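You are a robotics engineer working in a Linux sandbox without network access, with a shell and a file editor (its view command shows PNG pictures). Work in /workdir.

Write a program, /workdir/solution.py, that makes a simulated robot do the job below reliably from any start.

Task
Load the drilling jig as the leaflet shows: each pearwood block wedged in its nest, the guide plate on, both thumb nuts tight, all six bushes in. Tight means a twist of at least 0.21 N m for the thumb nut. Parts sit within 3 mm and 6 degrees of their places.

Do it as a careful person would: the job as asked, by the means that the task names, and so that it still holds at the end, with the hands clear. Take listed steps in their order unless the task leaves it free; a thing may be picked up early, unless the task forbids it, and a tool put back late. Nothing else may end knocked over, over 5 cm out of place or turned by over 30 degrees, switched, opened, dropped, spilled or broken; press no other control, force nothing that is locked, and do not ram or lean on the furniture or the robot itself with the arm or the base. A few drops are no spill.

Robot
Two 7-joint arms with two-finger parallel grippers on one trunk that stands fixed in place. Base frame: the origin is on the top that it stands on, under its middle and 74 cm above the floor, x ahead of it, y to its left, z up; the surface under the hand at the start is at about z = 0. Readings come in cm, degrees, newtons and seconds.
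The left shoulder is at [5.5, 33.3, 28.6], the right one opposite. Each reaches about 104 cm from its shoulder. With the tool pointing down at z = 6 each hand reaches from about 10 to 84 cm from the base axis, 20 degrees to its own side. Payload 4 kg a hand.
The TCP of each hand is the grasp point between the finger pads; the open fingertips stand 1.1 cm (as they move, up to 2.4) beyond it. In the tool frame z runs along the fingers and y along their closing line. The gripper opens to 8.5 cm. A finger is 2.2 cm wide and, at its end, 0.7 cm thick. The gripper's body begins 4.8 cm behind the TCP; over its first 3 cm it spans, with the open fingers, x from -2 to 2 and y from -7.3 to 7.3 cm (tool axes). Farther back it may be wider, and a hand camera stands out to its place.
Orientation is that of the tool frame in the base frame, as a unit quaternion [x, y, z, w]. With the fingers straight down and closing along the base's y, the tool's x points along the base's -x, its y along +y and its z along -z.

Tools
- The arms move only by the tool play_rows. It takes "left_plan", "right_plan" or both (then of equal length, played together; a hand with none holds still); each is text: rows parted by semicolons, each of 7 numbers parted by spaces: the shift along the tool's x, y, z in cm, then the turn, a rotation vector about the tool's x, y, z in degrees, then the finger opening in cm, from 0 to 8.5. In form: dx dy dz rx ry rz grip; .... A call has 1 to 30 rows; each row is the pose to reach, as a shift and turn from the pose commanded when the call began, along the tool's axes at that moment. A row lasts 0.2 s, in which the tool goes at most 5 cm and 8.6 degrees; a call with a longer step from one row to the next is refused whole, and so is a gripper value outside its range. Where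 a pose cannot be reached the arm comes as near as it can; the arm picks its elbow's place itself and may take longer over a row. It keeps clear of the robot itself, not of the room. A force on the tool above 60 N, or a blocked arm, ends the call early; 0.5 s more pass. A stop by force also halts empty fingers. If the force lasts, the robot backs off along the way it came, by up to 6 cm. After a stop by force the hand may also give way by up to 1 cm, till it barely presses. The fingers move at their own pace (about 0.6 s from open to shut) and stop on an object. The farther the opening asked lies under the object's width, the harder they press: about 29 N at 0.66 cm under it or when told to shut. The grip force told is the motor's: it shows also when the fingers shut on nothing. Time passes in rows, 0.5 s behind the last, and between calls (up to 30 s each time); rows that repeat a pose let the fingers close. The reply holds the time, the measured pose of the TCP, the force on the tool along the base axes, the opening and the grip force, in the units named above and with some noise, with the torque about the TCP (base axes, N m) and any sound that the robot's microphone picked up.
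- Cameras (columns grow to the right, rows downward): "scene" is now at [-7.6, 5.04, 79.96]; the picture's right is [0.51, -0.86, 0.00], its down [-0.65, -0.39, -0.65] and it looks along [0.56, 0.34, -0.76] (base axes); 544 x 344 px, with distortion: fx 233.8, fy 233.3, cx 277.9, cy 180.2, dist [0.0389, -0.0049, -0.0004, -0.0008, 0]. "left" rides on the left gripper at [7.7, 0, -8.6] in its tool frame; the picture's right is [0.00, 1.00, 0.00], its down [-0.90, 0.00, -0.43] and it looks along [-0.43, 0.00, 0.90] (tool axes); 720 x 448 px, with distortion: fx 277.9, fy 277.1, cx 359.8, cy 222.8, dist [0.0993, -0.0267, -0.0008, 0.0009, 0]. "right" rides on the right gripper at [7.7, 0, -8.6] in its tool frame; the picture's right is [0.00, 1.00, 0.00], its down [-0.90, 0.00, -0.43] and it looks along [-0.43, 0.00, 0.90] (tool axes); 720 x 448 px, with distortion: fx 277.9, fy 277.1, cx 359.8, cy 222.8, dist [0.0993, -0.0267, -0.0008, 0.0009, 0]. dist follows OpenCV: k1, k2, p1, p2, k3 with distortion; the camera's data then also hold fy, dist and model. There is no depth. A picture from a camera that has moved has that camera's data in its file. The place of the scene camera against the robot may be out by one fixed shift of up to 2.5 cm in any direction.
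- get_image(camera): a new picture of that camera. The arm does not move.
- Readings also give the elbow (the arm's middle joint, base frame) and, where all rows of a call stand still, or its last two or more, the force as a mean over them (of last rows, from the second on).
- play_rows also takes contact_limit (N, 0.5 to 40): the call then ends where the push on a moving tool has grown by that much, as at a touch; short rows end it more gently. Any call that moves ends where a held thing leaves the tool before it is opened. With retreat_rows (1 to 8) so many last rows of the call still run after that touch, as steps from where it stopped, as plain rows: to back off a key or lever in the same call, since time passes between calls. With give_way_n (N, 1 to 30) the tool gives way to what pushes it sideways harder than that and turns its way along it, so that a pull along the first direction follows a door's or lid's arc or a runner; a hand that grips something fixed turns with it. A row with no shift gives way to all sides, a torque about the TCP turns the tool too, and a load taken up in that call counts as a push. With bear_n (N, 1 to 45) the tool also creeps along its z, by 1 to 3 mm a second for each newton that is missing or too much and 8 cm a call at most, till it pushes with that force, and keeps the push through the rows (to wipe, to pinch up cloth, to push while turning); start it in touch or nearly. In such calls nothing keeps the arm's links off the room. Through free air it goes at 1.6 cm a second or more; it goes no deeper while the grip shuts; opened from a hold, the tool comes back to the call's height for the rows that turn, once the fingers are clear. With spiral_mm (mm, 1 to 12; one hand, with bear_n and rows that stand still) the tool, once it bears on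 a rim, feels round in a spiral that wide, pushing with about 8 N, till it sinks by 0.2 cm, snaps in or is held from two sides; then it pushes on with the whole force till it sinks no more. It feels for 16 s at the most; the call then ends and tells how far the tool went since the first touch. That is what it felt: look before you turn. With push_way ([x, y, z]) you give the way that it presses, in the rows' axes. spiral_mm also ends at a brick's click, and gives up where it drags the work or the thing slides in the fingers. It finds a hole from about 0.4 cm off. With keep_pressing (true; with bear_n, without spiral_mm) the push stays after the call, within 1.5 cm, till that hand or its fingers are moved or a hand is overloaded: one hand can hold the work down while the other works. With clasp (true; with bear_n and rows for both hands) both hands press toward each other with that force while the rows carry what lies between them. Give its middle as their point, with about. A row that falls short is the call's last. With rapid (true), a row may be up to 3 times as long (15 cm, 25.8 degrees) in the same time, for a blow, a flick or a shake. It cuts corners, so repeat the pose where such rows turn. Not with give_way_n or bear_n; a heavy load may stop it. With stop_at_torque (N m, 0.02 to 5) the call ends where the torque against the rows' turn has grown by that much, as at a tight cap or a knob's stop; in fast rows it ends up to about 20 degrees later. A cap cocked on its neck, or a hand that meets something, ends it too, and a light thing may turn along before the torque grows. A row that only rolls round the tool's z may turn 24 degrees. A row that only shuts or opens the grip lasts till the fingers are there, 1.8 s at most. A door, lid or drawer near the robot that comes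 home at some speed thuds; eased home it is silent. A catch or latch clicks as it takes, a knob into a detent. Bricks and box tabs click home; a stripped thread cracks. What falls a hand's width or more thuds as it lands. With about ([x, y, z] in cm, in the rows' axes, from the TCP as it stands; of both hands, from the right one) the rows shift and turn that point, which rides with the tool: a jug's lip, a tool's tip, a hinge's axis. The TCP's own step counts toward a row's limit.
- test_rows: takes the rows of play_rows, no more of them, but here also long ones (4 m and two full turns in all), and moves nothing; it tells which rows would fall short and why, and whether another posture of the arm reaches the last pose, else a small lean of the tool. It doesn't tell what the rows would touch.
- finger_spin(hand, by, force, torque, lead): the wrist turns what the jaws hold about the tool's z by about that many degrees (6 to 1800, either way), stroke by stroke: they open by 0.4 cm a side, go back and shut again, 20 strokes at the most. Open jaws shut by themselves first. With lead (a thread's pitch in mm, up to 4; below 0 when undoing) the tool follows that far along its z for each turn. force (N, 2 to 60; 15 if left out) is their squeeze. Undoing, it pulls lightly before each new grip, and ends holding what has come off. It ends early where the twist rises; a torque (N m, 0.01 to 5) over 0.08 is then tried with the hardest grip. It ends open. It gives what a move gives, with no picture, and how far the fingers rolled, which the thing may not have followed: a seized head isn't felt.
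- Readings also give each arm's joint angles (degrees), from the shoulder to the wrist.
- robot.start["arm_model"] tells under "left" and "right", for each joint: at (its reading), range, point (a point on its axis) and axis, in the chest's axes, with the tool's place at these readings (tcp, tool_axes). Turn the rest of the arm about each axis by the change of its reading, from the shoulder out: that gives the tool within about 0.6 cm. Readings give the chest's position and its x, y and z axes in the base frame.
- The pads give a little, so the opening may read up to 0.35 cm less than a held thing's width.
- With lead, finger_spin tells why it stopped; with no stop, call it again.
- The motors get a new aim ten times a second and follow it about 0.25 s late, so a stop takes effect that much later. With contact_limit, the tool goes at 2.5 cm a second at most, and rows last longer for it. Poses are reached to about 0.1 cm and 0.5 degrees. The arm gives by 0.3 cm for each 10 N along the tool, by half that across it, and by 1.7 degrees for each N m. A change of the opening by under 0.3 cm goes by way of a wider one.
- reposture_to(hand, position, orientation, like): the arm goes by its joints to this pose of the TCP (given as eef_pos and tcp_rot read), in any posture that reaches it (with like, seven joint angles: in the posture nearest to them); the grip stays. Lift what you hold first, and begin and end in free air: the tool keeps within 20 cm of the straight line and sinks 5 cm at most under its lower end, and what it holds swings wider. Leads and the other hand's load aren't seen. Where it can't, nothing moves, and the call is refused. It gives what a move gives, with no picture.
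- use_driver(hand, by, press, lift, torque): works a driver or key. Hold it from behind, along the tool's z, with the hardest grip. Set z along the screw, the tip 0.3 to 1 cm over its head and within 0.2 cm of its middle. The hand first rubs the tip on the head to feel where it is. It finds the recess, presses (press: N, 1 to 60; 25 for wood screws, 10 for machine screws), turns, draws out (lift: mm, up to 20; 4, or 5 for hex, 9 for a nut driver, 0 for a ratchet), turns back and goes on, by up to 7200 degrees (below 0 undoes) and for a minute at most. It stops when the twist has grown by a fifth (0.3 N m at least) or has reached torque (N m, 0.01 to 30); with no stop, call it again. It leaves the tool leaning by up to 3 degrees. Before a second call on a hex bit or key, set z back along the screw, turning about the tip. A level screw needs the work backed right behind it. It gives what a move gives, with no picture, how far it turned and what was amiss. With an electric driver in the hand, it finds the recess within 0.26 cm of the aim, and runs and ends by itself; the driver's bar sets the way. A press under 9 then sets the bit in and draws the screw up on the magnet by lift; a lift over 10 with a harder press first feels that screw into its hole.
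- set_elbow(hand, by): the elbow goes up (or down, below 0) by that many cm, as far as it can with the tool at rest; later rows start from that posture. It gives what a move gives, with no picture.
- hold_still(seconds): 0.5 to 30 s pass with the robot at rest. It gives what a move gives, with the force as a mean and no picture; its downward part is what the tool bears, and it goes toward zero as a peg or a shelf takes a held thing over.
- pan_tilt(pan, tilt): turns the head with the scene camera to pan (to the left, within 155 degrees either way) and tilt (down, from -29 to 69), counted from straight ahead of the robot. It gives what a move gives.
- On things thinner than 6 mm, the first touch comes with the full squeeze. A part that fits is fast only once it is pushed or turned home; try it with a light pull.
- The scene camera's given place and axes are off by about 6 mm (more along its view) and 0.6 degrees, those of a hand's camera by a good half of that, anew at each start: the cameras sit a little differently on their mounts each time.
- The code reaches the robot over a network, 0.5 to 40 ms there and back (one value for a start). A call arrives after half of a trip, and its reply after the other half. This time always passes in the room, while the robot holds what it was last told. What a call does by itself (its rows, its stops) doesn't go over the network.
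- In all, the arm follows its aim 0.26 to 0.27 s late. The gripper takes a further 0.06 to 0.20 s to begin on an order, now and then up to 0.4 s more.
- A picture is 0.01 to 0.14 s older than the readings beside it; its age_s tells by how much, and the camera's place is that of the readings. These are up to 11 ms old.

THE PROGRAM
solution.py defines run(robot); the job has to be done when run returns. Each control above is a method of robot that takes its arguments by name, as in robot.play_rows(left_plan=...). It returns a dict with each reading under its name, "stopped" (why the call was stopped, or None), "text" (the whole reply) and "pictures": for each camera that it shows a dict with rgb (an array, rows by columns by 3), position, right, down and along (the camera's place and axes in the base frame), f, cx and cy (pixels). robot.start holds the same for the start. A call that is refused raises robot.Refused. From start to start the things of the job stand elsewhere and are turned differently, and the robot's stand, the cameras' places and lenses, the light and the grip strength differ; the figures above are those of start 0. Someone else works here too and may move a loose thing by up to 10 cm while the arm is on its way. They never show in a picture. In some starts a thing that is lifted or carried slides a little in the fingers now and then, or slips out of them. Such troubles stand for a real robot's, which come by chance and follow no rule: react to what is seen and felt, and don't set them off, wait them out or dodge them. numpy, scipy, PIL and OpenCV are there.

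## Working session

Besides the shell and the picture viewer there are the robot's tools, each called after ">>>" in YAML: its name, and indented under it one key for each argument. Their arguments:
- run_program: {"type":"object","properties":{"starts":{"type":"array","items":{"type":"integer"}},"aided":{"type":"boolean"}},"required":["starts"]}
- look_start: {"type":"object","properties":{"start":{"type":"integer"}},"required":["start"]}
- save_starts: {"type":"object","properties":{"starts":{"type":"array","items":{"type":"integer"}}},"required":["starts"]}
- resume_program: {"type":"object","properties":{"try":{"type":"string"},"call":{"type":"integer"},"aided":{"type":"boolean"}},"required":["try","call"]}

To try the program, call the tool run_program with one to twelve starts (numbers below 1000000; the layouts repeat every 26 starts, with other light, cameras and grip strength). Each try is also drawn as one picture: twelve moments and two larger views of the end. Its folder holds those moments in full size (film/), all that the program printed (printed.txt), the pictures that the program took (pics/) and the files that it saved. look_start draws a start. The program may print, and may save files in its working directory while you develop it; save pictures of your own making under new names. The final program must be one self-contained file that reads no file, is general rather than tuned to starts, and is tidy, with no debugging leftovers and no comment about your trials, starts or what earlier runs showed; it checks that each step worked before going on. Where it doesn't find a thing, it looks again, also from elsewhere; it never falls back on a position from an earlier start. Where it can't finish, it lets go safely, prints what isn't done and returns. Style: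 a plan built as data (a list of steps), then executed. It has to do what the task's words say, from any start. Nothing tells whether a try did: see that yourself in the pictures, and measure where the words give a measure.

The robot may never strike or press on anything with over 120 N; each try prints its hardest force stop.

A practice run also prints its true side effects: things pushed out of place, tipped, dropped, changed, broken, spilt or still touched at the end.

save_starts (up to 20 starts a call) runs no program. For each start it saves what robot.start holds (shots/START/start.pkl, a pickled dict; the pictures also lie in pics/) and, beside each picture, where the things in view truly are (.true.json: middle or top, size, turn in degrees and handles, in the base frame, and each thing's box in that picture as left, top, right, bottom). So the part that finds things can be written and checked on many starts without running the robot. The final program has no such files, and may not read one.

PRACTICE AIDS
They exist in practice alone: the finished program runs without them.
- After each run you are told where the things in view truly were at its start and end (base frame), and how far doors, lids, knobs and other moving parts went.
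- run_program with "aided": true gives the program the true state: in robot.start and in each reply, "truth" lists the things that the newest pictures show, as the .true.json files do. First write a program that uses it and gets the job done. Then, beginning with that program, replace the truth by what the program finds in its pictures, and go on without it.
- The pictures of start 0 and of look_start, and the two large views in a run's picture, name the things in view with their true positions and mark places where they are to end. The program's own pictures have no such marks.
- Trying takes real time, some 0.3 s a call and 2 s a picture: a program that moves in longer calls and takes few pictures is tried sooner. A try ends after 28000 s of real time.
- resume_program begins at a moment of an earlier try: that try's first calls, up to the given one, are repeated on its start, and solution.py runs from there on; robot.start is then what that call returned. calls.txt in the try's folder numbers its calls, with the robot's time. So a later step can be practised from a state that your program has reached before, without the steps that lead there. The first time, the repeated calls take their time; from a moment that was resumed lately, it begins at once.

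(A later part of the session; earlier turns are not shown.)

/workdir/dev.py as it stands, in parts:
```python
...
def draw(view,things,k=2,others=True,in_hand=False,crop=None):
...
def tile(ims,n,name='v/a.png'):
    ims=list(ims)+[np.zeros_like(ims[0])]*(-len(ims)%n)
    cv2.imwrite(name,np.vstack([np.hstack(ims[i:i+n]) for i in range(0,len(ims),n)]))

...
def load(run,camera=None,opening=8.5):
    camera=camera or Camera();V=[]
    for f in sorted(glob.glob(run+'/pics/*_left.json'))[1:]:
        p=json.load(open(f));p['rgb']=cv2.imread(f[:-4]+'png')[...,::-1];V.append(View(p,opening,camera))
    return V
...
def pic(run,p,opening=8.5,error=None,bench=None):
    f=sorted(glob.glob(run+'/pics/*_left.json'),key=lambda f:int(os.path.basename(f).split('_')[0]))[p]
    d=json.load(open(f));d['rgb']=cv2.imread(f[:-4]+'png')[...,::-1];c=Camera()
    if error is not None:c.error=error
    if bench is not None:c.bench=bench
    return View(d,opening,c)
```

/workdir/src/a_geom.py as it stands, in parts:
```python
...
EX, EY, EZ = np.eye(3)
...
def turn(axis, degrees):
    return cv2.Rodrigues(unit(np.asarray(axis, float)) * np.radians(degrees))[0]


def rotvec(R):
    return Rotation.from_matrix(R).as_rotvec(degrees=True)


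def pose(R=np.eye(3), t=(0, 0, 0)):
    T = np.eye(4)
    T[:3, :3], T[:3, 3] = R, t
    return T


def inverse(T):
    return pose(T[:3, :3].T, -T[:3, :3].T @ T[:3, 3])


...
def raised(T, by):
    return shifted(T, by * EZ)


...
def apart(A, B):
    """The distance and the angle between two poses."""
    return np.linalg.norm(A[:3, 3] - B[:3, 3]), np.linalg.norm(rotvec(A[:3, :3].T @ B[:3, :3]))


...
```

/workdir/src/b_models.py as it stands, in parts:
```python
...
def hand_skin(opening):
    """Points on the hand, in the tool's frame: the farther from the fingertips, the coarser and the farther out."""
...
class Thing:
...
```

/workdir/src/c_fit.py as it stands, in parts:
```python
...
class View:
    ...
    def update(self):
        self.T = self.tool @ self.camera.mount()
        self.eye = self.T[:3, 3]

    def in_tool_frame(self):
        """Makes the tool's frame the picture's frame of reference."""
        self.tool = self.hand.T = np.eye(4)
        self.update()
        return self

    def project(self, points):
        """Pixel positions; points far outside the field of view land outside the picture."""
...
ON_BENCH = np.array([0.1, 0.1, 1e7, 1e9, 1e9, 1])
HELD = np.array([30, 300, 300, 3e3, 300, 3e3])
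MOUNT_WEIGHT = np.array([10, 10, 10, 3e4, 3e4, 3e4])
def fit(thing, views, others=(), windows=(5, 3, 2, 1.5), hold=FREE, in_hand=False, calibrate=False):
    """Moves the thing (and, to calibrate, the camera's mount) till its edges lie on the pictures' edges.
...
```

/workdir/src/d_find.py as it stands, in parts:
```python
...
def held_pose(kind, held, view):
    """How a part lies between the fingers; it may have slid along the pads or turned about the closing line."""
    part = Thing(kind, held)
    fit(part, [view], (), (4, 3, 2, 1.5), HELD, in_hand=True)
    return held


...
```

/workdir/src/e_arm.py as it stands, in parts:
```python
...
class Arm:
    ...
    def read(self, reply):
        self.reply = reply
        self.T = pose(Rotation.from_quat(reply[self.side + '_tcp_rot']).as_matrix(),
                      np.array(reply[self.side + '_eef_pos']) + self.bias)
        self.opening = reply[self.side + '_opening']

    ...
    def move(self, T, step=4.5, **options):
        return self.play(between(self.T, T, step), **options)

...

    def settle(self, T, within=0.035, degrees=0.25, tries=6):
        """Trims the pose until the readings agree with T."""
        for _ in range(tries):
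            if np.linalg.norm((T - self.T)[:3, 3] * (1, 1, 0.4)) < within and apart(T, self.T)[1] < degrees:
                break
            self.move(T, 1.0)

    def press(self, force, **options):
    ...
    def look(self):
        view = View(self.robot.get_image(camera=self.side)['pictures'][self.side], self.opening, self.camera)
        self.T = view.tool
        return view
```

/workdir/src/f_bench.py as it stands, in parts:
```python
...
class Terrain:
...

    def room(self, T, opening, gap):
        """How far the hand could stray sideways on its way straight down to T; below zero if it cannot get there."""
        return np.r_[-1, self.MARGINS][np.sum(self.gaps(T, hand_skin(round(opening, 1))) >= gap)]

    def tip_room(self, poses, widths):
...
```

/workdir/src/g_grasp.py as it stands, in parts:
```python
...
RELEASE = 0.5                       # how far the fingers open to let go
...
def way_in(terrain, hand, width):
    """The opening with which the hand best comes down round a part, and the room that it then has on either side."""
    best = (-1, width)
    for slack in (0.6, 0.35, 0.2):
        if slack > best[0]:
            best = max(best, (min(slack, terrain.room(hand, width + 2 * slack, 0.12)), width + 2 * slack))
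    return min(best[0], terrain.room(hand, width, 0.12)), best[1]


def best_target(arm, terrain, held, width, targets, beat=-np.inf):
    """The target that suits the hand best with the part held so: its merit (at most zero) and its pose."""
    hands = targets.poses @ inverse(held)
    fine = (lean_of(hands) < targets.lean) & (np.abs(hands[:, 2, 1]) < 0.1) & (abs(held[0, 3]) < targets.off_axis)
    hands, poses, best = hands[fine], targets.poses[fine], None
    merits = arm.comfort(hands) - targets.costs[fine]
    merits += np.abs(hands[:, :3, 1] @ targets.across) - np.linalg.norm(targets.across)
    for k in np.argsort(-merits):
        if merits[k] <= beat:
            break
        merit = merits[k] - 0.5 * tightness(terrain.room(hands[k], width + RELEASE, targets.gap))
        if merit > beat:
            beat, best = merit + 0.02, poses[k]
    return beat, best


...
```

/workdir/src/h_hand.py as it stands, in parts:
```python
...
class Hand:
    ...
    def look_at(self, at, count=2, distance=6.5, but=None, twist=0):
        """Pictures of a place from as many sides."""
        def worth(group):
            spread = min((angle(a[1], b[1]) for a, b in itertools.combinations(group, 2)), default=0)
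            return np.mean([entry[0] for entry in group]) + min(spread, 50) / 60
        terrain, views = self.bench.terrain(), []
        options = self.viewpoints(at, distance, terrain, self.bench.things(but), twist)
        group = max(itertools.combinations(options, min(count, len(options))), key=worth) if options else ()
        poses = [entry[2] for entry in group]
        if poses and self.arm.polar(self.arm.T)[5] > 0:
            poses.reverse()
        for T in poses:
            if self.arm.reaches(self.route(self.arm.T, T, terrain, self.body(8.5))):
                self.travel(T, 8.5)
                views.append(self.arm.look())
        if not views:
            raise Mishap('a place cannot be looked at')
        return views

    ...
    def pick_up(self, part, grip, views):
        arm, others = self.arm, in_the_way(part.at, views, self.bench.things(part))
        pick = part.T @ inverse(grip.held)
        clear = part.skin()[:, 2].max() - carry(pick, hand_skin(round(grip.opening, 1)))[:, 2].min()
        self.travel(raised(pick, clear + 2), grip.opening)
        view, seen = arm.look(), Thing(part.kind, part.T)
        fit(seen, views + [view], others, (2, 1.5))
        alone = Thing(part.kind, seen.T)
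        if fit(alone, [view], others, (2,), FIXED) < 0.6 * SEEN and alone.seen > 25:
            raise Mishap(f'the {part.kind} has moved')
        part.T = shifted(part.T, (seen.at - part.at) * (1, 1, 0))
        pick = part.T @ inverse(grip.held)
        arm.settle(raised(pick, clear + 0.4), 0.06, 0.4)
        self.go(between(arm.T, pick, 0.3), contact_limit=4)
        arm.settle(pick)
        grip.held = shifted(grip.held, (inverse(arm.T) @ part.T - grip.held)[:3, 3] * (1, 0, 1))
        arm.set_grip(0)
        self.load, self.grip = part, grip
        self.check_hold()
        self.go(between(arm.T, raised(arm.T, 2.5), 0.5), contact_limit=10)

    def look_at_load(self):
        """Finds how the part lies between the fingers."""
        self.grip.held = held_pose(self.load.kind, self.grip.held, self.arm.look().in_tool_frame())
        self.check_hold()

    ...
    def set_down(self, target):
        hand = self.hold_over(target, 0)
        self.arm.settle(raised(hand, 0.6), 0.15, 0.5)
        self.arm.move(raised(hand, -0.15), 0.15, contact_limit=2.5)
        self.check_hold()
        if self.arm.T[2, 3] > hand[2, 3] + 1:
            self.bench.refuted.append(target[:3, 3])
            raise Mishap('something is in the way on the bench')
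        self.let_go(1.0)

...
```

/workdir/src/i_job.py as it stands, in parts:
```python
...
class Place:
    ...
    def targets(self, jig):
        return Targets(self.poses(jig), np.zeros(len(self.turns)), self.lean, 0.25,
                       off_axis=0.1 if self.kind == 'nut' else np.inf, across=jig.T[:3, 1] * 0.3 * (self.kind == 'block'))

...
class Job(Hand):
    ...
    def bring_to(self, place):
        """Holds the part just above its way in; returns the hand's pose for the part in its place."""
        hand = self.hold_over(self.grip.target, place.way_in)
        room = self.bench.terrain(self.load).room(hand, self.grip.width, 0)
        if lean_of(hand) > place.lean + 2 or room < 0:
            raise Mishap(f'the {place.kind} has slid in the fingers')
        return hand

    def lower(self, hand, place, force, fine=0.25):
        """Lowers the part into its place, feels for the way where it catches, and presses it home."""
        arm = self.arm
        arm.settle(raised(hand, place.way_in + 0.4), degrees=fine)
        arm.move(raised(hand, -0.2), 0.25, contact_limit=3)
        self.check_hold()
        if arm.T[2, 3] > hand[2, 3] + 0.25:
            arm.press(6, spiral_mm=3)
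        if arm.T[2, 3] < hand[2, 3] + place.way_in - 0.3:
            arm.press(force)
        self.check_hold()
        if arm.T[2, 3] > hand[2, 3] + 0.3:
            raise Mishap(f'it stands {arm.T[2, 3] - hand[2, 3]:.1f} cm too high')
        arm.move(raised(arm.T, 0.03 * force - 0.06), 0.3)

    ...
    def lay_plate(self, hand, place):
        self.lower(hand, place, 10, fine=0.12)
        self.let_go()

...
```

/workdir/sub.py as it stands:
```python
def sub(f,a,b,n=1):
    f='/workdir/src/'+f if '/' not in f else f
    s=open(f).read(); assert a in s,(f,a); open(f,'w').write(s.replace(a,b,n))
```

View /workdir/start0/pics/000_scene.png

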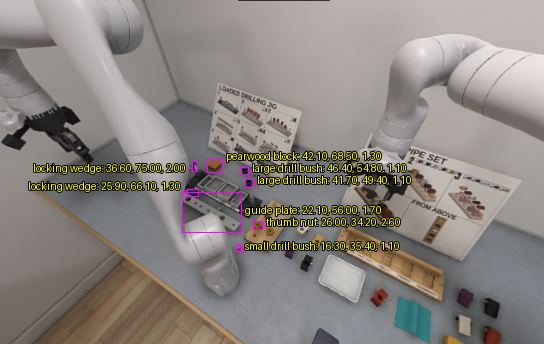

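```bash
cd /workdir; cat > t12.py <<'E'
from dev import *
L,H,S=pickle.load(open(sys.argv[1]+'/rec.pkl','rb'))
a,b=int(sys.argv[2]),int(sys.argv[3])
def P(r): return pose(Rotation.from_quat(r['left_tcp_rot']).as_matrix(),r['left_eef_pos'])
T=None
for i,(n,kw,r) in enumerate(L):
    if 'left_eef_pos' in r:
        N=P(r)
        if a<=i+1<=b and T is not None:
            if 'left_plan' in kw and n=='play_rows':
                rows=kw['left_plan'].split(';');v=np.array(rows[-1].split(),float)
                G=T@pose(Rotation.from_rotvec(v[3:6],degrees=True).as_matrix(),v[:3])
                print(i+1,len(rows),'want',(G-T)[:3,3].round(2),rotvec(G[:3,:3]@T[:3,:3].T).round(1),'miss',(N-G)[:3,3].round(2),rotvec(N[:3,:3]@G[:3,:3].T).round(1),v[6],{k:x for k,x in kw.items() if k not in('left_plan','push_way')} or '',r['left_contact_force'],(r['stopped'] or '')[:40])
            else: print(i+1,n,(N-T)[:3,3].round(2))
        T=N
E
python3 t12.py runs/011_start8 474 504; python3 - <<'E'
import pickle
L,H,S=pickle.load(open('/workdir/runs/011_start8/rec.pkl','rb'))
print(L[499][2]['text']);print(L[592][2]['text'])
E
```

```text
476 7 want [ 0.01 -0.05 -0.04] [-0.2 -0.3 47.6] miss [ 0.   -0.13  0.03] [-0.1  0.1  0. ] 2.2  [-0.2, -0.4, 0.2] 
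478 2 want [-0.06  0.14 -1.63] [ 0.2  0.  -0. ] miss [0.05 0.12 0.05] [-0.3 -0.1 -0.1] 2.2  [0.4, -0.2, 1.3] 
479 1 want [-0.03 -0.15 -0.08] [ 0.2  0.1 -0. ] miss [ 0.05 -0.06 -0.04] [-0.1 -0.   0. ] 2.2  [-0.3, 0.8, 0.1] 
480 1 want [-0.05  0.06  0.04] [ 0.1  0.  -0. ] miss [0.03 0.07 0.07] [0.6 0.  0. ] 2.2  [-0.5, 0.2, 0.0] 
481 1 want [-0.03 -0.07 -0.07] [-0.6 -0.  -0. ] miss [-0.   -0.04 -0.07] [-0.1 -0.   0. ] 2.2  [0.4, 1.0, 0.1] 
482 5 want [ 0.    0.04 -1.31] [ 0.1  0.  -0. ] miss [-0.08 -0.03 -0.02] [-0.1  0.1  0. ] 2.2 {'contact_limit': 4} [-0.1, -0.1, 0.0] 
483 1 want [0.08 0.03 0.02] [ 0.1 -0.1 -0. ] miss [ 0.06 -0.04 -0.01] [-0.1  0.1 -0.6] 2.2  [-0.3, -1.2, 0.3] 
484 1 want [-0.06  0.04  0.01] [ 0.1 -0.1  0.6] miss [-0.03  0.01 -0.01] [-0.1 -0.   0. ] 2.2  [-1.3, -0.1, 0.2] 
485 1 want [ 0.03 -0.01  0.01] [ 0.1  0.  -0. ] miss [-0.01  0.    0.11] [ 0.4 -0.3  0. ] 2.2  [-0.7, -0.4, -0.3] 
486 1 want [ 0.01 -0.   -0.11] [-0.4  0.3 -0. ] miss [-0.04 -0.02 -0.01] [-0.1 -0.   0. ] 2.2  [-0.6, -0.2, 0.1] 
487 1 want [0.04 0.02 0.01] [ 0.1  0.  -0. ] miss [-0.03 -0.01  0.01] [-0.1 -0.   0. ] 2.2  [-0.1, 0.6, 0.9] 
488 1 want [0. 0. 0.] [0. 0. 0.] miss [ 0.02  0.03 -0.09] [0. 0. 0.] 0.0  [-0.3, -1.3, -0.1] 
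489 5 want [ 0.  -0.   2.5] [0. 0. 0.] miss [-0.    0.03  0.05] [0. 0. 0.] 0.0 {'contact_limit': 10} [0.1, 0.1, 0.2] 
490 3 want [0.   0.   7.24] [0. 0. 0.] miss [0.13 0.13 0.06] [0. 0. 0.] 0.0  [0.2, 0.0, -0.3] 
491 14 want [ -9.45 -24.05  -0.06] [ 0.1  0.1 62.4] miss [-0.15 -0.16 -0.04] [ 0.2  0.  -0.1] 0.0  [0.4, -0.7, 0.9] 
492 5 want [ 0.15  0.16 -2.46] [-0.2  0.   0.1] miss [ 0.07  0.05 -0.09] [-0.1  0.2  0. ] 0.0 {'contact_limit': 8} [0.0, 0.1, 0.2] 
494 1 want [-0.05 -0.01 -0.99] [ 0.1 -0.2  0. ] miss [-0.05 -0.07 -0.01] [-0.1  0.2 -0. ] 0.0  [0.3, 0.4, -0.2] 
495 1 want [ 0.03  0.03 -0.01] [ 0.1 -0.2 -0. ] miss [ 0.1  -0.    0.03] [ 0.  -0.5  0. ] 0.0  [0.2, -1.3, -0.1] 
496 1 want [-0.1   0.   -0.03] [ 0.   0.5 -0. ] miss [0.05 0.05 0.03] [-0.1  0.2  0. ] 0.0  [0.3, 0.2, 0.5] 
497 1 want [-0.05 -0.05 -0.03] [ 0.1 -0.2 -0. ] miss [-0.07 -0.1  -0.01] [ 0.2 -0.1  0. ] 0.0  [0.0, 0.8, -0.7] 
498 1 want [0.07 0.1  0.01] [-0.2  0.1 -0. ] miss [0.08 0.12 0.03] [-0.1  0.2  0. ] 0.0  [-0.5, -1.0, -0.2] 
499 1 want [-0.08 -0.12 -0.03] [ 0.1 -0.2 -0. ] miss [-0.03 -0.02 -0.02] [-0.1  0.2  0. ] 0.0  [-0.2, -0.4, -0.3] 
500 13 want [ 0.03  0.02 -3.18] [ 0.1 -0.2 -0. ] miss [-0.06  0.02  0.11] [ 0.1 -0.4  0. ] 0.0 {'contact_limit': 3} [-0.3, -0.1, 0.7] stopped in row 13 (left hand): the force
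501 4 want [0. 0. 0.] [0. 0. 0.] miss [ 0.01  0.02 -0.02] [-0.2  0.  -0. ] 0.0 {'bear_n': 22} [-3.7, -1.6, 21.5] 
502 2 want [-0.  -0.   0.6] [0. 0. 0.] miss [ 0.    0.   -0.59] [0. 0. 0.] 0.0  [-2.1, -0.7, 8.2] 
503 1 want [0. 0. 0.] [0. 0. 0.] miss [-0.01  0.    0.01] [0.2 0.  0. ] 1.48  [-0.1, 0.8, -0.4] 
504 4 want [-0.  0.  2.] [0. 0. 0.] miss [ 0.07 -0.01 -0.26] [0. 0. 0.] 1.48  [-0.3, -0.4, -0.3] 
clock: 621.9
left_eef_pos: [30.25, 49.17, 8.41]
left_tcp_rot: [0.707, 0.707, 0.003, 0.002]
left_contact_force: [-0.3, -0.1, 0.7]
left_wrist_torque: [-0.03, 0.01, -0.03]
left_opening: 0.98
left_gripper_force: 36.0
left_joint angles: [-21.2, 21.7, 16.4, 133.5, -14.4, 26.0, -40.6]
left_elbow: [20.45, 39.06, 67.42]
right_eef_pos: [31.81, -32.74, 34.87]
right_tcp_rot: [0.0, 1.0, 0.001, 0.0]
right_contact_force: [0.2, -0.5, -0.7]
right_wrist_torque: [-0.04, -0.03, -0.04]
right_opening: 8.54
right_gripper_force: 0.0
right_joint angles: [27.7, -8.7, 23.0, 106.1, 3.4, 81.9, 174.6]
right_elbow: [0.69, -36.06, 70.16]
left joints allow a turn about the tool's z of: [310.0, -200.0]
chest position: [-0.01, -0.0, 28.58]
chest axes: [[1.0, 0.0, 0.0], [0.0, 1.0, 0.0], [0.0, 0.0, 1.0]]
head pan, tilt: [56.8, 52.1]
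stopped in row 13 (left hand): the force on the tool changed by as much as was asked; the commanded pose now lies on the row's line, as far along as the tool got
clock: 731.7
left_eef_pos: [30.0, 42.68, 8.9]
left_tcp_rot: [0.706, 0.708, 0.011, 0.005]
left_contact_force: [-0.6, 0.5, 0.5]
left_mean force: [-0.88, 0.45, 5.67]
left_wrist_torque: [-0.03, 0.07, -0.04]
left_opening: 1.0
left_gripper_force: 35.9
left_joint angles: [-1.4, 18.2, 25.8, 139.9, -20.2, 23.5, -45.6]
left_elbow: [19.52, 33.7, 68.6]
right_eef_pos: [31.81, -32.74, 34.87]
right_tcp_rot: [0.0, 1.0, 0.001, 0.0]
right_contact_force: [-0.5, -0.8, 0.1]
right_mean force: [-0.02, 0.08, -0.04]
right_wrist_torque: [0.0, 0.01, -0.02]
right_opening: 8.54
right_gripper_force: 0.0
right_joint angles: [27.7, -8.7, 23.0, 106.1, 3.4, 81.9, 174.6]
right_elbow: [0.69, -36.06, 70.16]
left joints allow a turn about the tool's z of: [330.0, -190.0]
the left tool went since the first touch: [-0.3, -0.21, 0.03]
chest position: [-0.01, -0.0, 28.58]
chest axes: [[1.0, 0.0, 0.0], [0.0, 1.0, 0.0], [0.0, 0.0, 1.0]]
head pan, tilt: [56.8, 52.1]
stopped in row 4 (left hand): it sank and bears again, or is held from two sides; the commanded pose is now the measured one
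```

View /workdir/v/leaf5.png

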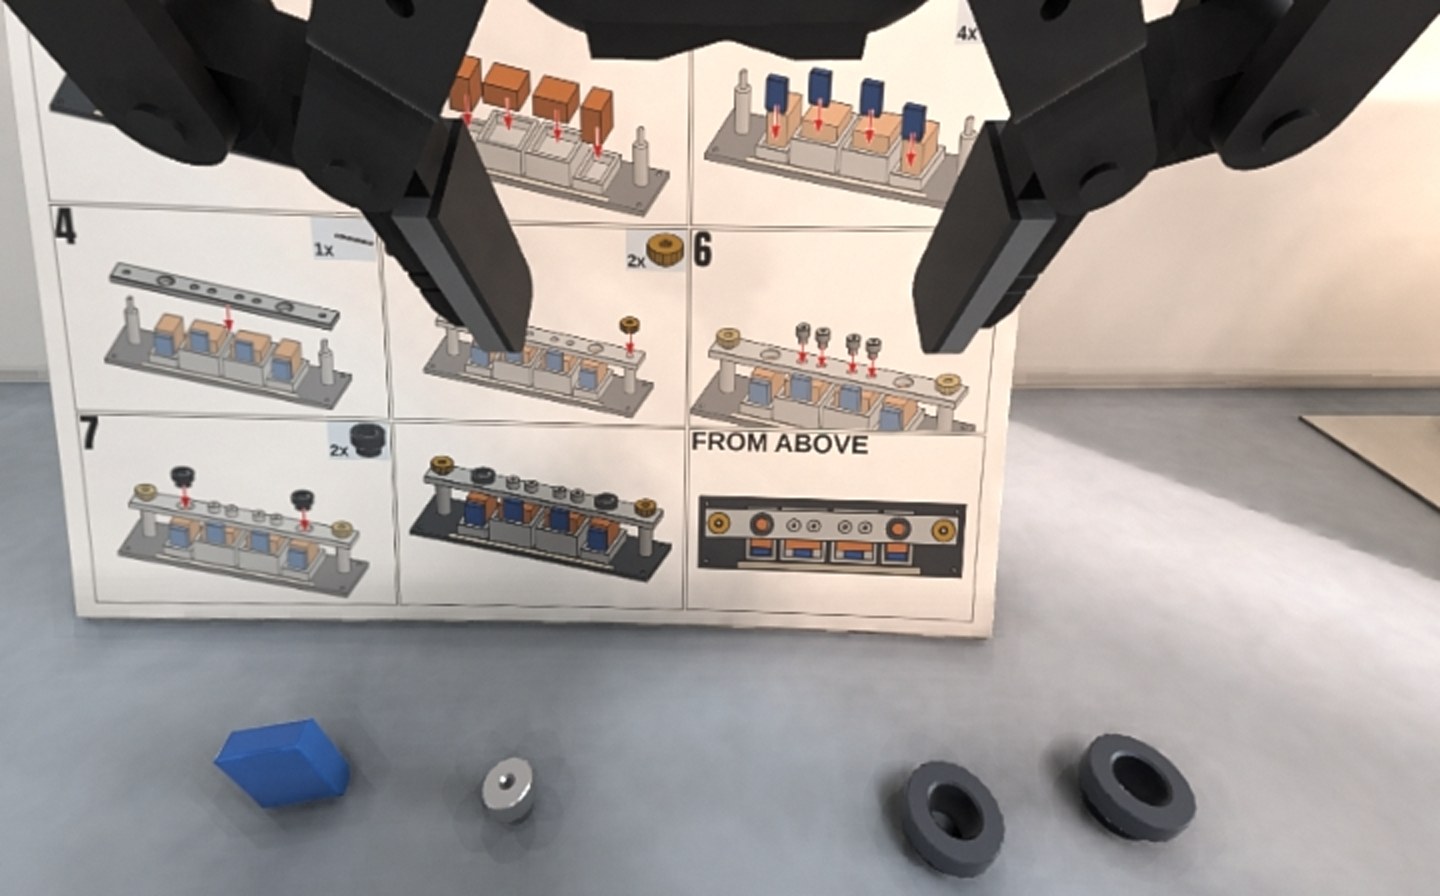

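```bash
cd /workdir; grep -l "finger_spin" ex*.py; python3 - <<'E'
import glob
for f in sorted(glob.glob('/workdir/runs/00[5-9]*/printed.txt')):
    s=open(f).read();print(f,len(s))
E
grep -n -i -E "spin|twist|click|heard" runs/00[5-9]*/printed.txt | cut -c1-330 | head -30
```

```text
ex5.py
/workdir/runs/005_start8/printed.txt 5691
/workdir/runs/006_start8/printed.txt 6400
/workdir/runs/007_start23/printed.txt 5955
/workdir/runs/008_start23/printed.txt 11798
/workdir/runs/009_start0/printed.txt 1083
runs/008_start23/printed.txt:59:spin [33.7  31.92 10.56] [ 0.8 -0.4 -0.7] [0.0, 0.01, -0.01] 4.22 0.1 ['fingers rolled: 720.0', 'strokes: 6']
runs/008_start23/printed.txt:62:spin [33.68 31.93 10.41] [-0.2  0.3 -0.2] [0.0, 0.02, -0.01] 4.28 0.0 ['fingers rolled: 720.0', 'strokes: 6']
runs/008_start23/printed.txt:65:spin [33.66 31.94 10.31] [0.3 0.6 0.1] [0.03, -0.02, -0.03] 4.12 0.1 ['fingers rolled: 532.0', 'strokes: 6', 'stopped: the twist at the wrist rose to the torque asked for']
runs/008_start23/printed.txt:68:spin [33.68 31.94 10.31] [ 0.6  0.7 -1.3] [0.01, -0.01, 0.01] 3.91 0.1 ['fingers rolled: 1.0', 'strokes: 2', 'stopped: the twist at the wrist rose to the torque asked for']
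```

```bash
cd /workdir; sed -n 20,110p runs/008_start23/printed.txt | cut -c1-200; grep -n -B12 -A12 finger_spin ex5.py | cut -c1-220
```

```text
  pull [30.03 49.26  8.48] [ 0.7 -1.   8.2] [0.02, -0.07, -0.06] 2.39 32.0 []
  pull [30.03 49.25  8.48] [-0.1  0.6  8.8] [0.1, -0.01, 0.01] 2.39 32.0 []
  pull [30.02 49.27  8.49] [ 1.5 -0.2  5.8] [0.02, -0.1, -0.05] 2.39 31.6 []
  pull [29.93 49.18  8.48] [-0.2 -0.4  0.2] [0.04, -0.04, 0.01] 2.39 31.8 []
  pull [29.86 49.27  8.58] [-0.5 -0.1 -0.4] [-0.01, 0.05, 0.0] 2.39 31.9 []
  pull [29.85 49.28  8.81] [-0.8 -0.1  1.4] [-0.01, 0.0, 0.04] 2.39 31.8 []
  pull [29.96 49.21  8.89] [ 0.7  0.2 -0.5] [-0.05, 0.0, 0.0] 2.39 31.5 []
bear 25 [30.05 49.23  8.43] [-1.7 -3.  23.7] [-0.08, -0.07, -0.01] 2.39 32.3 []
  pull [30.08 49.23  8.43] [-2.7 -0.7 21.7] [-0.03, 0.0, 0.03] 2.39 31.9 []
  pull [30.09 49.25  8.43] [-0.5 -2.  15.4] [-0.02, -0.04, 0.01] 2.39 31.8 []
  pull [30.09 49.26  8.43] [-0.3 -2.2 13.8] [-0.03, -0.06, 0.0] 2.39 31.9 []
  pull [30.05 49.33  8.44] [ 1.2 -1.6  7.5] [-0.05, -0.13, -0.03] 2.39 31.5 []
  pull [30.04 49.35  8.44] [ 0.9 -1.9  8.6] [-0.03, -0.12, -0.01] 2.39 32.1 []
  pull [30.03 49.36  8.44] [ 1.3 -1.4  6.1] [-0.02, -0.06, 0.01] 2.39 32.0 []
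  pull [29.89 49.21  8.47] [-0.7 -0.2  0.4] [0.03, -0.01, 0.02] 2.39 31.7 []
  pull [29.95 49.17  8.54] [-0.5  0.1 -0.4] [0.02, 0.0, 0.02] 2.39 32.4 []
bear [30.03 49.22  8.43] [-0.6 -2.7 18.1] [-0.07, -0.02, -0.01] 2.39 31.5 []
[([30.4, 49.3, 5.1], 90.0, 0), ([30.9, 93.9, 2.0], -130.0, 0), ([27.8, 76.9, 2.0], 166.0, 0)]
[([10.7, 62.2, 2.3], 5.0, 90), ([33.5, 49.4, 5.6], 0.0, 0), ([37.6, 74.7, 1.3], -13.0, 0), ([29.5, 72.3, 2.3], -28.0, 90)]
grip [22.13 46.65  3.5 ] [-0.3  1.1  0.5] [-0.19, 0.07, -0.05] 3.78 32.5 []
[([22.0, 45.9, 7.7], -90.0, 0)]
above [33.67 46.55 10.86] [ 0.5  0.1 -2.1] [0.05, -0.01, 0.0] 3.78 31.9 []
[([33.7, 46.0, 9.1], -90.0, 0)]
down [33.58 46.64 10.48] [ 0.1  0.3 -3. ] [0.03, 0.03, 0.01] 3.78 32.0 []
down [33.64 46.62 10.32] [ 2.  -0.3 -1.2] [-0.09, -0.03, -0.01] 3.78 31.8 []
down [33.68 46.6   9.96] [ 1.5 -1.7 -1.1] [-0.08, -0.03, 0.01] 3.78 32.2 []
down [33.68 46.62  9.67] [ 1.4 -2.3 -2.5] [0.08, -0.01, 0.04] 3.78 32.0 []
down [33.68 46.63  9.4 ] [ 2.8 -1.6 -2.1] [0.02, -0.04, 0.02] 3.78 31.5 []
down [33.66 46.59  9.17] [ 2.8 -1.5  0.1] [0.01, -0.04, -0.03] 3.78 32.1 []
down [33.66 46.59  9.16] [ 1.9 -2.6  6.5] [0.08, 0.0, -0.02] 3.78 31.6 []
down [33.67 46.59  9.12] [ 0.5 -4.  11. ] [0.05, -0.15, -0.02] 3.78 32.2 []
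[([33.7, 46.0, 7.3], -90.0, 4)]
{'name': 'thumb nut', 'centre': [37.3, 21.6, 2.6], 'size': [2.8, 2.8, 1.5], 'yaw': -88.0, 'tilt': 0, 'foot_top_z': [1.8, 3.3]}
grip [37.4  21.61  4.83] [-0.6  0.2  0.3] [0.0, -0.04, 0.02] 2.81 31.6 []
above [33.79 31.93 11.55] [ 0.6  0.4 -0.1] [0.01, -0.01, -0.01] 2.81 32.3 []
touch [33.71 31.93 10.96] [ 0.  -0.1  0.4] [-0.01, -0.05, 0.01] 2.81 32.1 ["stopped in row 4 (left hand): the force on the tool changed by as much as was asked; the commanded pose now lies on the row'
[([25.4, 21.1, 2.6], -111.0, 0), ([33.7, 32.0, 8.7], -87.0, 0)]
spiral [33.71 32.   10.78] [ 0.3 -0.7  0.4] [-0.02, -0.01, 0.02] 2.81 31.6 ['the left tool went since the first touch: [-0.03, 0.1, 0.0]', 'stopped in row 3 (left hand): it sank and bears again, or is
[([25.4, 21.1, 2.6], -111.0, 0), ([33.7, 32.0, 8.5], -88.0, 1)]
spin [33.7  31.92 10.56] [ 0.8 -0.4 -0.7] [0.0, 0.01, -0.01] 4.22 0.1 ['fingers rolled: 720.0', 'strokes: 6']
['stopped', 'text', 'clock', 'chest position', 'chest axes', 'head pan, tilt', 'fingers rolled', 'strokes', 'truth', 'pictures']
[([25.4, 21.1, 2.6], -111.0, 0), ([33.8, 32.0, 8.3], -85.0, 0)]
spin [33.68 31.93 10.41] [-0.2  0.3 -0.2] [0.0, 0.02, -0.01] 4.28 0.0 ['fingers rolled: 720.0', 'strokes: 6']
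['stopped', 'text', 'clock', 'chest position', 'chest axes', 'head pan, tilt', 'fingers rolled', 'strokes', 'truth', 'pictures']
[([25.4, 21.1, 2.6], -111.0, 0), ([33.8, 32.0, 8.0], -79.0, 0)]
spin [33.66 31.94 10.31] [0.3 0.6 0.1] [0.03, -0.02, -0.03] 4.12 0.1 ['fingers rolled: 532.0', 'strokes: 6', 'stopped: the twist at the wrist rose to the torque asked for']
['stopped', 'text', 'clock', 'chest position', 'chest axes', 'head pan, tilt', 'fingers rolled', 'strokes', 'truth', 'pictures']
[([25.4, 21.1, 2.6], -111.0, 0), ([33.8, 32.0, 7.8], 100.0, 0)]
spin [33.68 31.94 10.31] [ 0.6  0.7 -1.3] [0.01, -0.01, 0.01] 3.91 0.1 ['fingers rolled: 1.0', 'strokes: 2', 'stopped: the twist at the wrist rose to the torque asked for']
['stopped', 'text', 'clock', 'chest position', 'chest axes', 'head pan, tilt', 'fingers rolled', 'strokes', 'truth', 'pictures']
[([25.4, 21.1, 2.6], -111.0, 0), ([33.8, 32.0, 7.8], 96.0, 0)]
grip [41.49 39.12  3.74] [0.9 0.4 0.3] [0.04, 0.01, -0.01] 1.6 32.0 []
above [33.75 47.89 11.29] [ 0.6 -2.5 10.7] [-0.02, 0.01, 0.01] 1.59 31.5 []
touch [33.72 47.91 11.29] [-0.5  0.2  0.4] [0.02, 0.02, -0.02] 1.59 31.4 ["stopped in row 2 (left hand): the force on the tool changed by as much as was asked; the commanded pose now lies on the row's
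[([17.9, 16.9, 1.1], -175.0, 0), ([33.8, 47.9, 8.9], 82.0, 11), ([45.3, 28.1, 1.1], -64.0, 0), ([17.0, 30.5, 1.1], 47.0, 0)]
spiral [33.76 47.78 10.36] [-0.6  0.2  0.2] [-0.04, 0.0, -0.02] 1.59 31.6 ['the left tool went since the first touch: [-0.01, -0.1, -0.91]', 'stopped in row 3 (left hand): it sank and bears again, or 
[([17.9, 16.9, 1.1], -175.0, 0), ([33.8, 47.8, 8.0], 80.0, 10), ([45.3, 28.1, 1.1], -64.0, 0), ([17.0, 30.5, 1.1], 47.0, 0)]
  pull [33.74 47.78 10.41] [-0.2  1.5 -1.6] [-0.06, 0.01, 0.01] 1.59 31.9 []
  pull [33.73 47.77 10.59] [-0.1 -0.5 -1.6] [0.01, -0.01, 0.02] 1.59 32.0 []
  pull [33.77 47.76 10.71] [-1.5 -1.9 -0.7] [-0.09, 0.02, 0.01] 1.59 32.1 []
bear [33.76 47.8  10.33] [-2.8 -2.8 14.3] [-0.03, 0.01, 0.02] 1.59 32.1 []
  pull [33.77 47.8  10.33] [-4.5 -0.8 10.8] [0.01, 0.03, -0.02] 1.59 32.0 []
  pull [33.77 47.8  10.33] [-2.5 -0.4  8. ] [0.03, 0.0, -0.04] 1.59 32.1 []
  pull [33.77 47.8  10.34] [-3.4  0.4  5.4] [0.02, 0.03, -0.03] 1.59 31.5 []
  pull [33.76 47.81 10.35] [-0.7  0.4  0.2] [-0.01, -0.01, 0.02] 1.59 32.3 []
  pull [33.76 47.8  10.41] [-1.7  0.3 -0.6] [-0.06, 0.02, -0.03] 1.59 31.7 []
  pull [33.77 47.78 10.44] [-1.7  2.6 -2.1] [0.0, 0.05, -0.02] 1.59 32.0 []
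bear [33.78 47.77 10.35] [-2.1 -2.   8.2] [0.01, 0.0, 0.0] 1.59 31.5 []
[([17.9, 16.9, 1.1], -175.0, 0), ([33.7, 47.9, 8.0], 77.0, 2), ([45.3, 28.1, 1.1], -64.0, 0), ([17.0, 30.5, 1.1], 47.0, 0)]
grip [45.7  23.21  3.73] [ 0.4 -0.2  0.4] [0.01, -0.02, 0.03] 2.84 32.0 []
above [33.66 37.48 11.16] [ 0.5  0.4 -0.1] [0.03, 0.03, 0.01] 2.84 31.7 []
touch [33.75 37.54 10.02] [-0.9 -0.8  0.6] [0.01, 0.01, 0.02] 2.84 31.7 ["stopped in row 6 (left hand): the force on the tool changed by as much as was asked; the commanded pose now lies on the row's 
[([33.8, 37.5, 7.4], -163.0, 1), ([41.2, 33.5, 1.1], 163.0, 0)]
spiral [33.73 37.43  9.96] [-0.3  0.2  0.8] [0.04, 0.01, -0.03] 2.84 31.9 ['the left tool went since the first touch: [-0.02, -0.07, -0.04]', 'stopped in row 3 (left hand): it sank and bears again, or
[([33.7, 37.4, 7.4], -162.0, 4), ([41.2, 33.5, 1.1], 163.0, 0)]
  pull [33.71 37.45 10.04] [-0.3  1.1  0. ] [-0.03, -0.03, -0.03] 2.84 31.8 []
  pull [33.73 37.45 10.11] [-0.3  0.3 -0.2] [0.01, -0.03, 0.04] 2.84 32.1 []
  pull [33.67 37.42 10.32] [ 0.   1.7 -0.1] [0.02, 0.0, 0.02] 2.84 31.5 []
bear [33.68 37.48  9.91] [-3.3 -0.3 14.1] [-0.02, -0.01, -0.05] 2.84 32.1 []
  pull [33.68 37.48  9.91] [-1.5 -2.3  9. ] [0.02, 0.01, 0.0] 2.84 32.3 []
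  pull [33.68 37.49  9.91] [ 0.  -1.9  6. ] [-0.01, -0.05, -0.02] 2.84 31.9 []
  pull [33.68 37.49  9.91] [-1.2 -1.1  2.8] [0.0, -0.07, 0.0] 2.84 31.2 []
  pull [33.68 37.46  9.96] [ 0.1  0.7 -0.4] [-0.01, 0.02, 0.04] 2.84 31.7 []
  pull [33.69 37.46  9.98] [ 0.   0.5 -1. ] [0.0, -0.02, -0.01] 2.84 31.7 []
  pull [33.69 37.47 10.07] [-0.6  1.3 -1.2] [-0.02, 0.0, -0.03] 2.84 31.9 []
bear [33.72 37.51  9.89] [-2.1 -0.4  9.9] [-0.08, 0.01, 0.0] 2.84 31.7 []
[([33.8, 37.5, 7.3], -162.0, 3), ([41.2, 33.5, 1.1], 163.0, 0)]
grip [45.36 28.2   3.82] [0.1 0.1 0.5] [0.02, 0.06, 0.0] 1.58 31.6 []
above [33.75 50.68 11.36] [0.4 2.9 0.3] [0.1, -0.01, 0.0] 1.54 31.6 []
touch [33.75 50.64 11.38] [-0.6  3.5  1. ] [0.1, 0.02, 0.0] 1.54 32.4 ["stopped in row 2 (left hand): the force on the tool changed by as much as was asked; the commanded pose now lies on the row's li
[([17.9, 16.9, 1.1], -175.0, 0), ([33.7, 47.9, 8.0], 78.0, 2), ([33.8, 50.4, 8.9], -70.0, 5), ([17.0, 30.5, 1.1], 47.0, 0)]
52-    for i in range(10):
53-        A.move(shifted(A.T,(0,0,-.3)),.3);say('down')
54-        if A.force[2]>8:break
55-    A.set_grip(5);A.move(shifted(A.T,(0,0,6)));tru('plate');snap('plate3')
56-    # nut
57-    fly((37.3,21.6,12),-90);t=now('nut',(37.3,21.6));print(t)
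58-    pick(t['centre'][:2],t['foot_top_z'][1]-.9,-90,2.7);snap('nut')
59-    z=STUD_TOP+.6+fingertip(2.7)
60-    fly((JX,JY-14,z+.5),-90);say('above');snap('nut2')
61-    A.move(shifted(A.T,(0,0,-1.5)),.3,contact_limit=3);say('touch');tru('nut')
62-    A.play([A.T]*3,bear_n=6,spiral_mm=3);say('spiral');tru('nut')
63-    for i in range(4):
64:        A.read(robot.finger_spin(hand='left',by=720,force=20,torque=.3,lead=1.25));say('spin');print([k for k in A.reply if not k.startswith(('left','right'))]);tru('nut');A.grip=A.opening
65-        if i and abs(z0-A.T[2,3])<.03:break
66-        z0=A.T[2,3]
67-    snap('nut3');A.set_grip(4);A.move(shifted(A.T,(0,0,5)))
68-    for n,xy,w,y in (('small',(41.4,39.1),1.6,1.95),('large',(45.7,23.2),3,-8.5),('small',(45.3,28.1),1.6,4.45)):
69-        fly((*xy,12),-90);t=now(n,xy)
70-        pick(t['centre'][:2],2.2-.9,-90,w)
71-        z=SHOULDER_Z+1+1.3+fingertip(w)
72-        fly((JX,JY+y+(.2 if y>4 else 0),z+.5),-90);say('above');snap(n)
73-        A.move(shifted(A.T,(0,0,-1.7)),.3,contact_limit=3);say('touch');tru(n)
74-        A.play([A.T]*3,bear_n=8,spiral_mm=3);say('spiral');tru(n);pull(3)
75-        A.play([A.T]*5,bear_n=15);say('bear');pull(6);A.play([A.T]*5,bear_n=10);say('bear')
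76-        A.set_grip(w+.8);A.move(shifted(A.T,(0,0,5)));tru(n);snap(n+'2')
```

```bash
cd /workdir; for d in runs/010_start* runs/011_start8; do echo $d $(ls -l --time-style=full-iso $d/pics | awk 'NR>1{print $7}' | sort | sed -n '1p;$p' | cut -c1-8) $(ls $d/pics | wc -l) $(stat -c %y $d/solution.py | cut -c12-19) $(stat -c %y $d/printed.txt | cut -c12-19) $(tail -1 $d/printed.txt | cut -c1-80); done; nproc; df -h /workdir | tail -1; du -sh runs/011_start8
```

```text
runs/010_start0 00:00:00 00:00:00 38 18:17:43 18:17:43
runs/010_start1 00:00:00 00:00:00 38 18:17:44 18:17:44
runs/010_start11 00:00:00 00:00:00 38 18:18:03 18:18:04
runs/010_start12 00:00:00 00:00:00 38 18:18:02 18:18:03
runs/010_start13 00:00:00 00:00:00 38 18:18:24 18:18:24
runs/010_start15 00:00:00 00:00:00 38 18:18:25 18:18:26
runs/010_start19 00:00:00 00:00:00 38 18:18:02 18:18:02
runs/010_start2 00:00:00 00:00:00 38 18:18:02 18:18:02
runs/010_start24 00:00:00 00:00:00 38 18:17:43 18:17:44
runs/010_start8 00:00:00 00:00:00 38 18:17:43 18:17:43
runs/011_start8 00:00:00 00:00:00 344 18:57:06 19:19:56 calls 989 pics 169 clock 1211 real 1370
2
/dev/vda        252G  1.9G   80G   3% /
74M	runs/011_start8
```

```bash
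cd /workdir; cat > e1.py <<'E'
from sub import sub
# room over a range of openings
sub('f_bench.py','''    def room(self, T, opening, gap):
        """How far the hand could stray sideways on its way straight down to T; below zero if it cannot get there."""
        return np.r_[-1, self.MARGINS][np.sum(self.gaps(T, hand_skin(round(opening, 1))) >= gap)]
''','''    def room(self, T, openings, gap):
        """How far the hand could stray sideways on its way straight down to T; below zero if it cannot get there."""
        gaps = np.min([self.gaps(T, hand_skin(round(opening, 1))) for opening in openings], axis=0)
        return np.r_[-1, self.MARGINS][np.sum(gaps >= gap)]
''')
sub('g_grasp.py',"terrain.room(hand, width + 2 * slack, 0.12)","terrain.room(hand, [width + 2 * slack], 0.12)")
sub('g_grasp.py',"terrain.room(hand, width, 0.12)","terrain.room(hand, [width], 0.12)")
sub('g_grasp.py',"terrain.room(hands[k], width + RELEASE, targets.gap)","terrain.room(hands[k], [width, width + RELEASE], targets.gap)")
sub('i_job.py',"room(hand, self.grip.width, 0)","room(hand, [self.grip.width], -0.1)")
# settle
sub('e_arm.py','''    def settle(self, T, within=0.035, degrees=0.25, tries=6):
        """Trims the pose until the readings agree with T."""
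        for _ in range(tries):
            if np.linalg.norm((T - self.T)[:3, 3] * (1, 1, 0.4)) < within and apart(T, self.T)[1] < degrees:
                break
            self.move(T, 1.0)
''','''    def settle(self, T, within=0.05, degrees=0.5, tries=5):
        """Trims the pose until the readings agree with T."""
        for _ in range(tries):
            square = apart(T, self.T)[1] < degrees
            if square and np.linalg.norm((T - self.T)[:3, 3] * (1, 1, 0.4)) < within:
                break
            self.move(pose(self.T[:3, :3], T[:3, 3]) if square else T, 1.0)
''')
sub('h_hand.py',"arm.settle(raised(pick, clear + 0.4), 0.06, 0.4)","arm.settle(raised(pick, clear + 0.4), 0.08)")
sub('h_hand.py',"self.arm.settle(raised(hand, 0.6), 0.15, 0.5)","self.arm.settle(raised(hand, 0.6), 0.15)")
sub('i_job.py',"def lower(self, hand, place, force, fine=0.25):","def lower(self, hand, place, force, fine=0.4):")
sub('i_job.py',"self.lower(hand, place, 10, fine=0.12)","self.lower(hand, place, 10, fine=0.2)")
# in-hand pose
sub('c_fit.py','''    def in_tool_frame(self):
        """Makes the tool's frame the picture's frame of reference."""
        self.tool = self.hand.T = np.eye(4)
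        self.update()
        return self

''','')
sub('c_fit.py',"HELD = np.array([30, 300, 300, 3e3, 300, 3e3])","HELD = np.array([2e3, 2e3, 30, 1e4, 1e4, 1e4])")
sub('d_find.py','''    part = Thing(kind, held)
    fit(part, [view], (), (4, 3, 2, 1.5), HELD, in_hand=True)
    return held
''','''    start, closing, fits = view.tool @ held, view.tool[:3, 1], []
    for slide, pitch in itertools.product((0, 0.3, 0.6, 0.9), (0, -8, 8, -18, 18)):
        part = Thing(kind, raised(pose(turn(closing, pitch) @ start[:3, :3], start[:3, 3]), -slide))
        score = fit(part, [view], (), (2.5, 2, 1.5), HELD, in_hand=True)
        fits.append((score * (1 - 0.1 * slide - 0.012 * abs(pitch)), inverse(view.tool) @ part.T))
    score, seen = max(fits, key=lambda entry: entry[0])
    shift, pitch = (seen - held)[:3, 3] * (1, 0, 1), rotvec(seen[:3, :3] @ held[:3, :3].T)[1]
    if score < 0.25 or (np.linalg.norm(shift * (1, 1, 0.6)) < 0.15 and abs(pitch) < 4):
        return held
    return pose(turn(EY, pitch * (abs(pitch) >= 4)) @ held[:3, :3], held[:3, 3] + shift)
''')
sub('h_hand.py',"self.arm.look().in_tool_frame())","self.arm.look())")
E
python3 e1.py; cat > t10.py <<'E'
from dev import *
run=sys.argv[1];L,H,S=pickle.load(open(run+'/rec.pkl','rb'));ims=[]
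sel=[int(a) for a in sys.argv[2:]]
for p,kind,h,op,err,bench in H:
    if sel and p not in sel: continue
    v=pic(run,p,op,err,bench);t=Thing(kind,v.tool@h);t0=time.time()
    s0=fit(t,[v],(),(2.5,2,1.5),HELD,in_hand=True);a=inverse(v.tool)@t.T
    n=held_pose(kind,h,v)
    print(p,kind,'%.2f'%s0,t.seen,(a-h)[:3,3].round(2),rotvec(a[:3,:3]@h[:3,:3].T).round(1),'' if n is h else ('->',(n-h)[:3,3].round(2),rotvec(n[:3,:3]@h[:3,:3].T).round(1)))
    ims.append(draw(v,[Thing(kind,v.tool@n)],k=2,in_hand=True,crop=((v.tool@h)[:3,3],150)))
tile(ims[:20],min(5,len(ims)));print(time.time()-t0)
E
python3 t10.py runs/011_start8 | head -40
```

```text
35 small bush 0.46 65 [-0.01  0.01 -0.07] [ 0.2 -0.   0. ] 
39 block 0.72 89 [-0.02  0.01 -0.02] [ 0.   0.2 -0.1] 
45 block 0.61 93 [-0.03  0.   -0.05] [-0.1  0.1 -0. ] 
51 block 0.68 75 [ 0.    0.01 -0.17] [ 0.1  0.5 -0.1] 
57 block 0.72 89 [-0.01 -0.   -0.05] [-0.1  0.2 -0.2] 
63 wedge 0.68 98 [-0.02 -0.   -0.03] [-0.  -0.3 -0.1] 
64 wedge 0.68 98 [-0.02 -0.   -0.03] [ 0.  -0.3 -0.1] 
65 wedge 0.73 98 [-0.02 -0.   -0.05] [-0.  -0.3 -0.1] 
69 wedge 0.68 98 [-0.01 -0.    0.06] [ 0.2 -0.4 -0.1] 
70 wedge 0.68 98 [-0.01 -0.    0.06] [ 0.2 -0.4 -0.1] 
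71 wedge 0.73 98 [-0.01 -0.    0.05] [ 0.2 -0.3 -0.2] 
75 wedge 0.77 98 [-0.01  0.01  0.01] [-0.3 -0.9  0.1] 
91 wedge 0.63 94 [-0.01 -0.   -0.08] [0.1 0.4 0. ] 
107 wedge 0.69 94 [0.   0.02 0.2 ] [ 0.4 -0.  -0.4] 
113 wedge 0.64 98 [-0.01  0.02 -0.  ] [-0.1 -0.6  0.1] 
114 wedge 0.65 98 [-0.02  0.02  0.  ] [-0.2 -0.7  0.1] 
115 wedge 0.68 98 [-0.02  0.02  0.  ] [-0.3 -0.5  0.1] 
119 wedge 0.70 98 [-0.01 -0.01  0.02] [ 0.1 -0.4 -0. ] 
120 wedge 0.69 98 [-0.01 -0.01  0.03] [ 0.  -0.4 -0. ] 
121 wedge 0.72 98 [-0.01 -0.    0.03] [ 0.1 -0.3 -0.1] 
125 wedge 0.67 98 [-0.01  0.   -0.03] [ 0.1 -0.3 -0.1] 
126 wedge 0.65 98 [-0.01  0.   -0.03] [ 0.  -0.3 -0.2] 
127 wedge 0.68 98 [-0.01  0.   -0.03] [ 0.  -0.2 -0.2] 
131 wedge 0.65 98 [-0.01  0.    0.02] [ 0.  -0.2 -0.1] 
132 wedge 0.67 98 [-0.01  0.01  0.02] [ 0.2 -0.2 -0. ] 
133 wedge 0.70 98 [-0.01  0.    0.02] [-0.  -0.2 -0.1] 
137 wedge 0.63 98 [-0.01  0.01 -0.02] [-0.1 -0.4 -0.1] 
138 wedge 0.64 98 [-0.01  0.01 -0.02] [-0.1 -0.4 -0.1] 
139 wedge 0.66 98 [-0.02  0.01 -0.03] [-0.1 -0.3 -0.1] 
143 wedge 0.68 98 [-0.01  0.02  0.03] [-0.1 -0.2  0.1] 
144 wedge 0.68 98 [-0.01  0.02  0.03] [-0.1 -0.2  0.1] 
145 wedge 0.71 98 [-0.01  0.02  0.02] [-0.1 -0.2  0.1] 
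149 wedge 0.68 98 [-0.01 -0.01  0.04] [ 0.2 -0.3 -0.1] 
150 wedge 0.68 98 [-0.01 -0.01  0.04] [ 0.2 -0.3 -0.1] 
151 wedge 0.71 98 [-0.01 -0.01  0.03] [ 0.3 -0.3 -0.2] 
155 wedge 0.65 98 [-0.01  0.01 -0.01] [ 0.2 -0.5 -0.2] 
156 wedge 0.65 98 [-0.01  0.01 -0.01] [ 0.2 -0.5 -0.1] 
157 wedge 0.68 98 [-0.01  0.01 -0.02] [ 0.  -0.4 -0.1] 
161 wedge 0.67 98 [-0.01  0.    0.02] [ 0.1 -0.4 -0.1] 
162 wedge 0.69 98 [-0.01  0.    0.01] [ 0.  -0.5 -0.1] 
```

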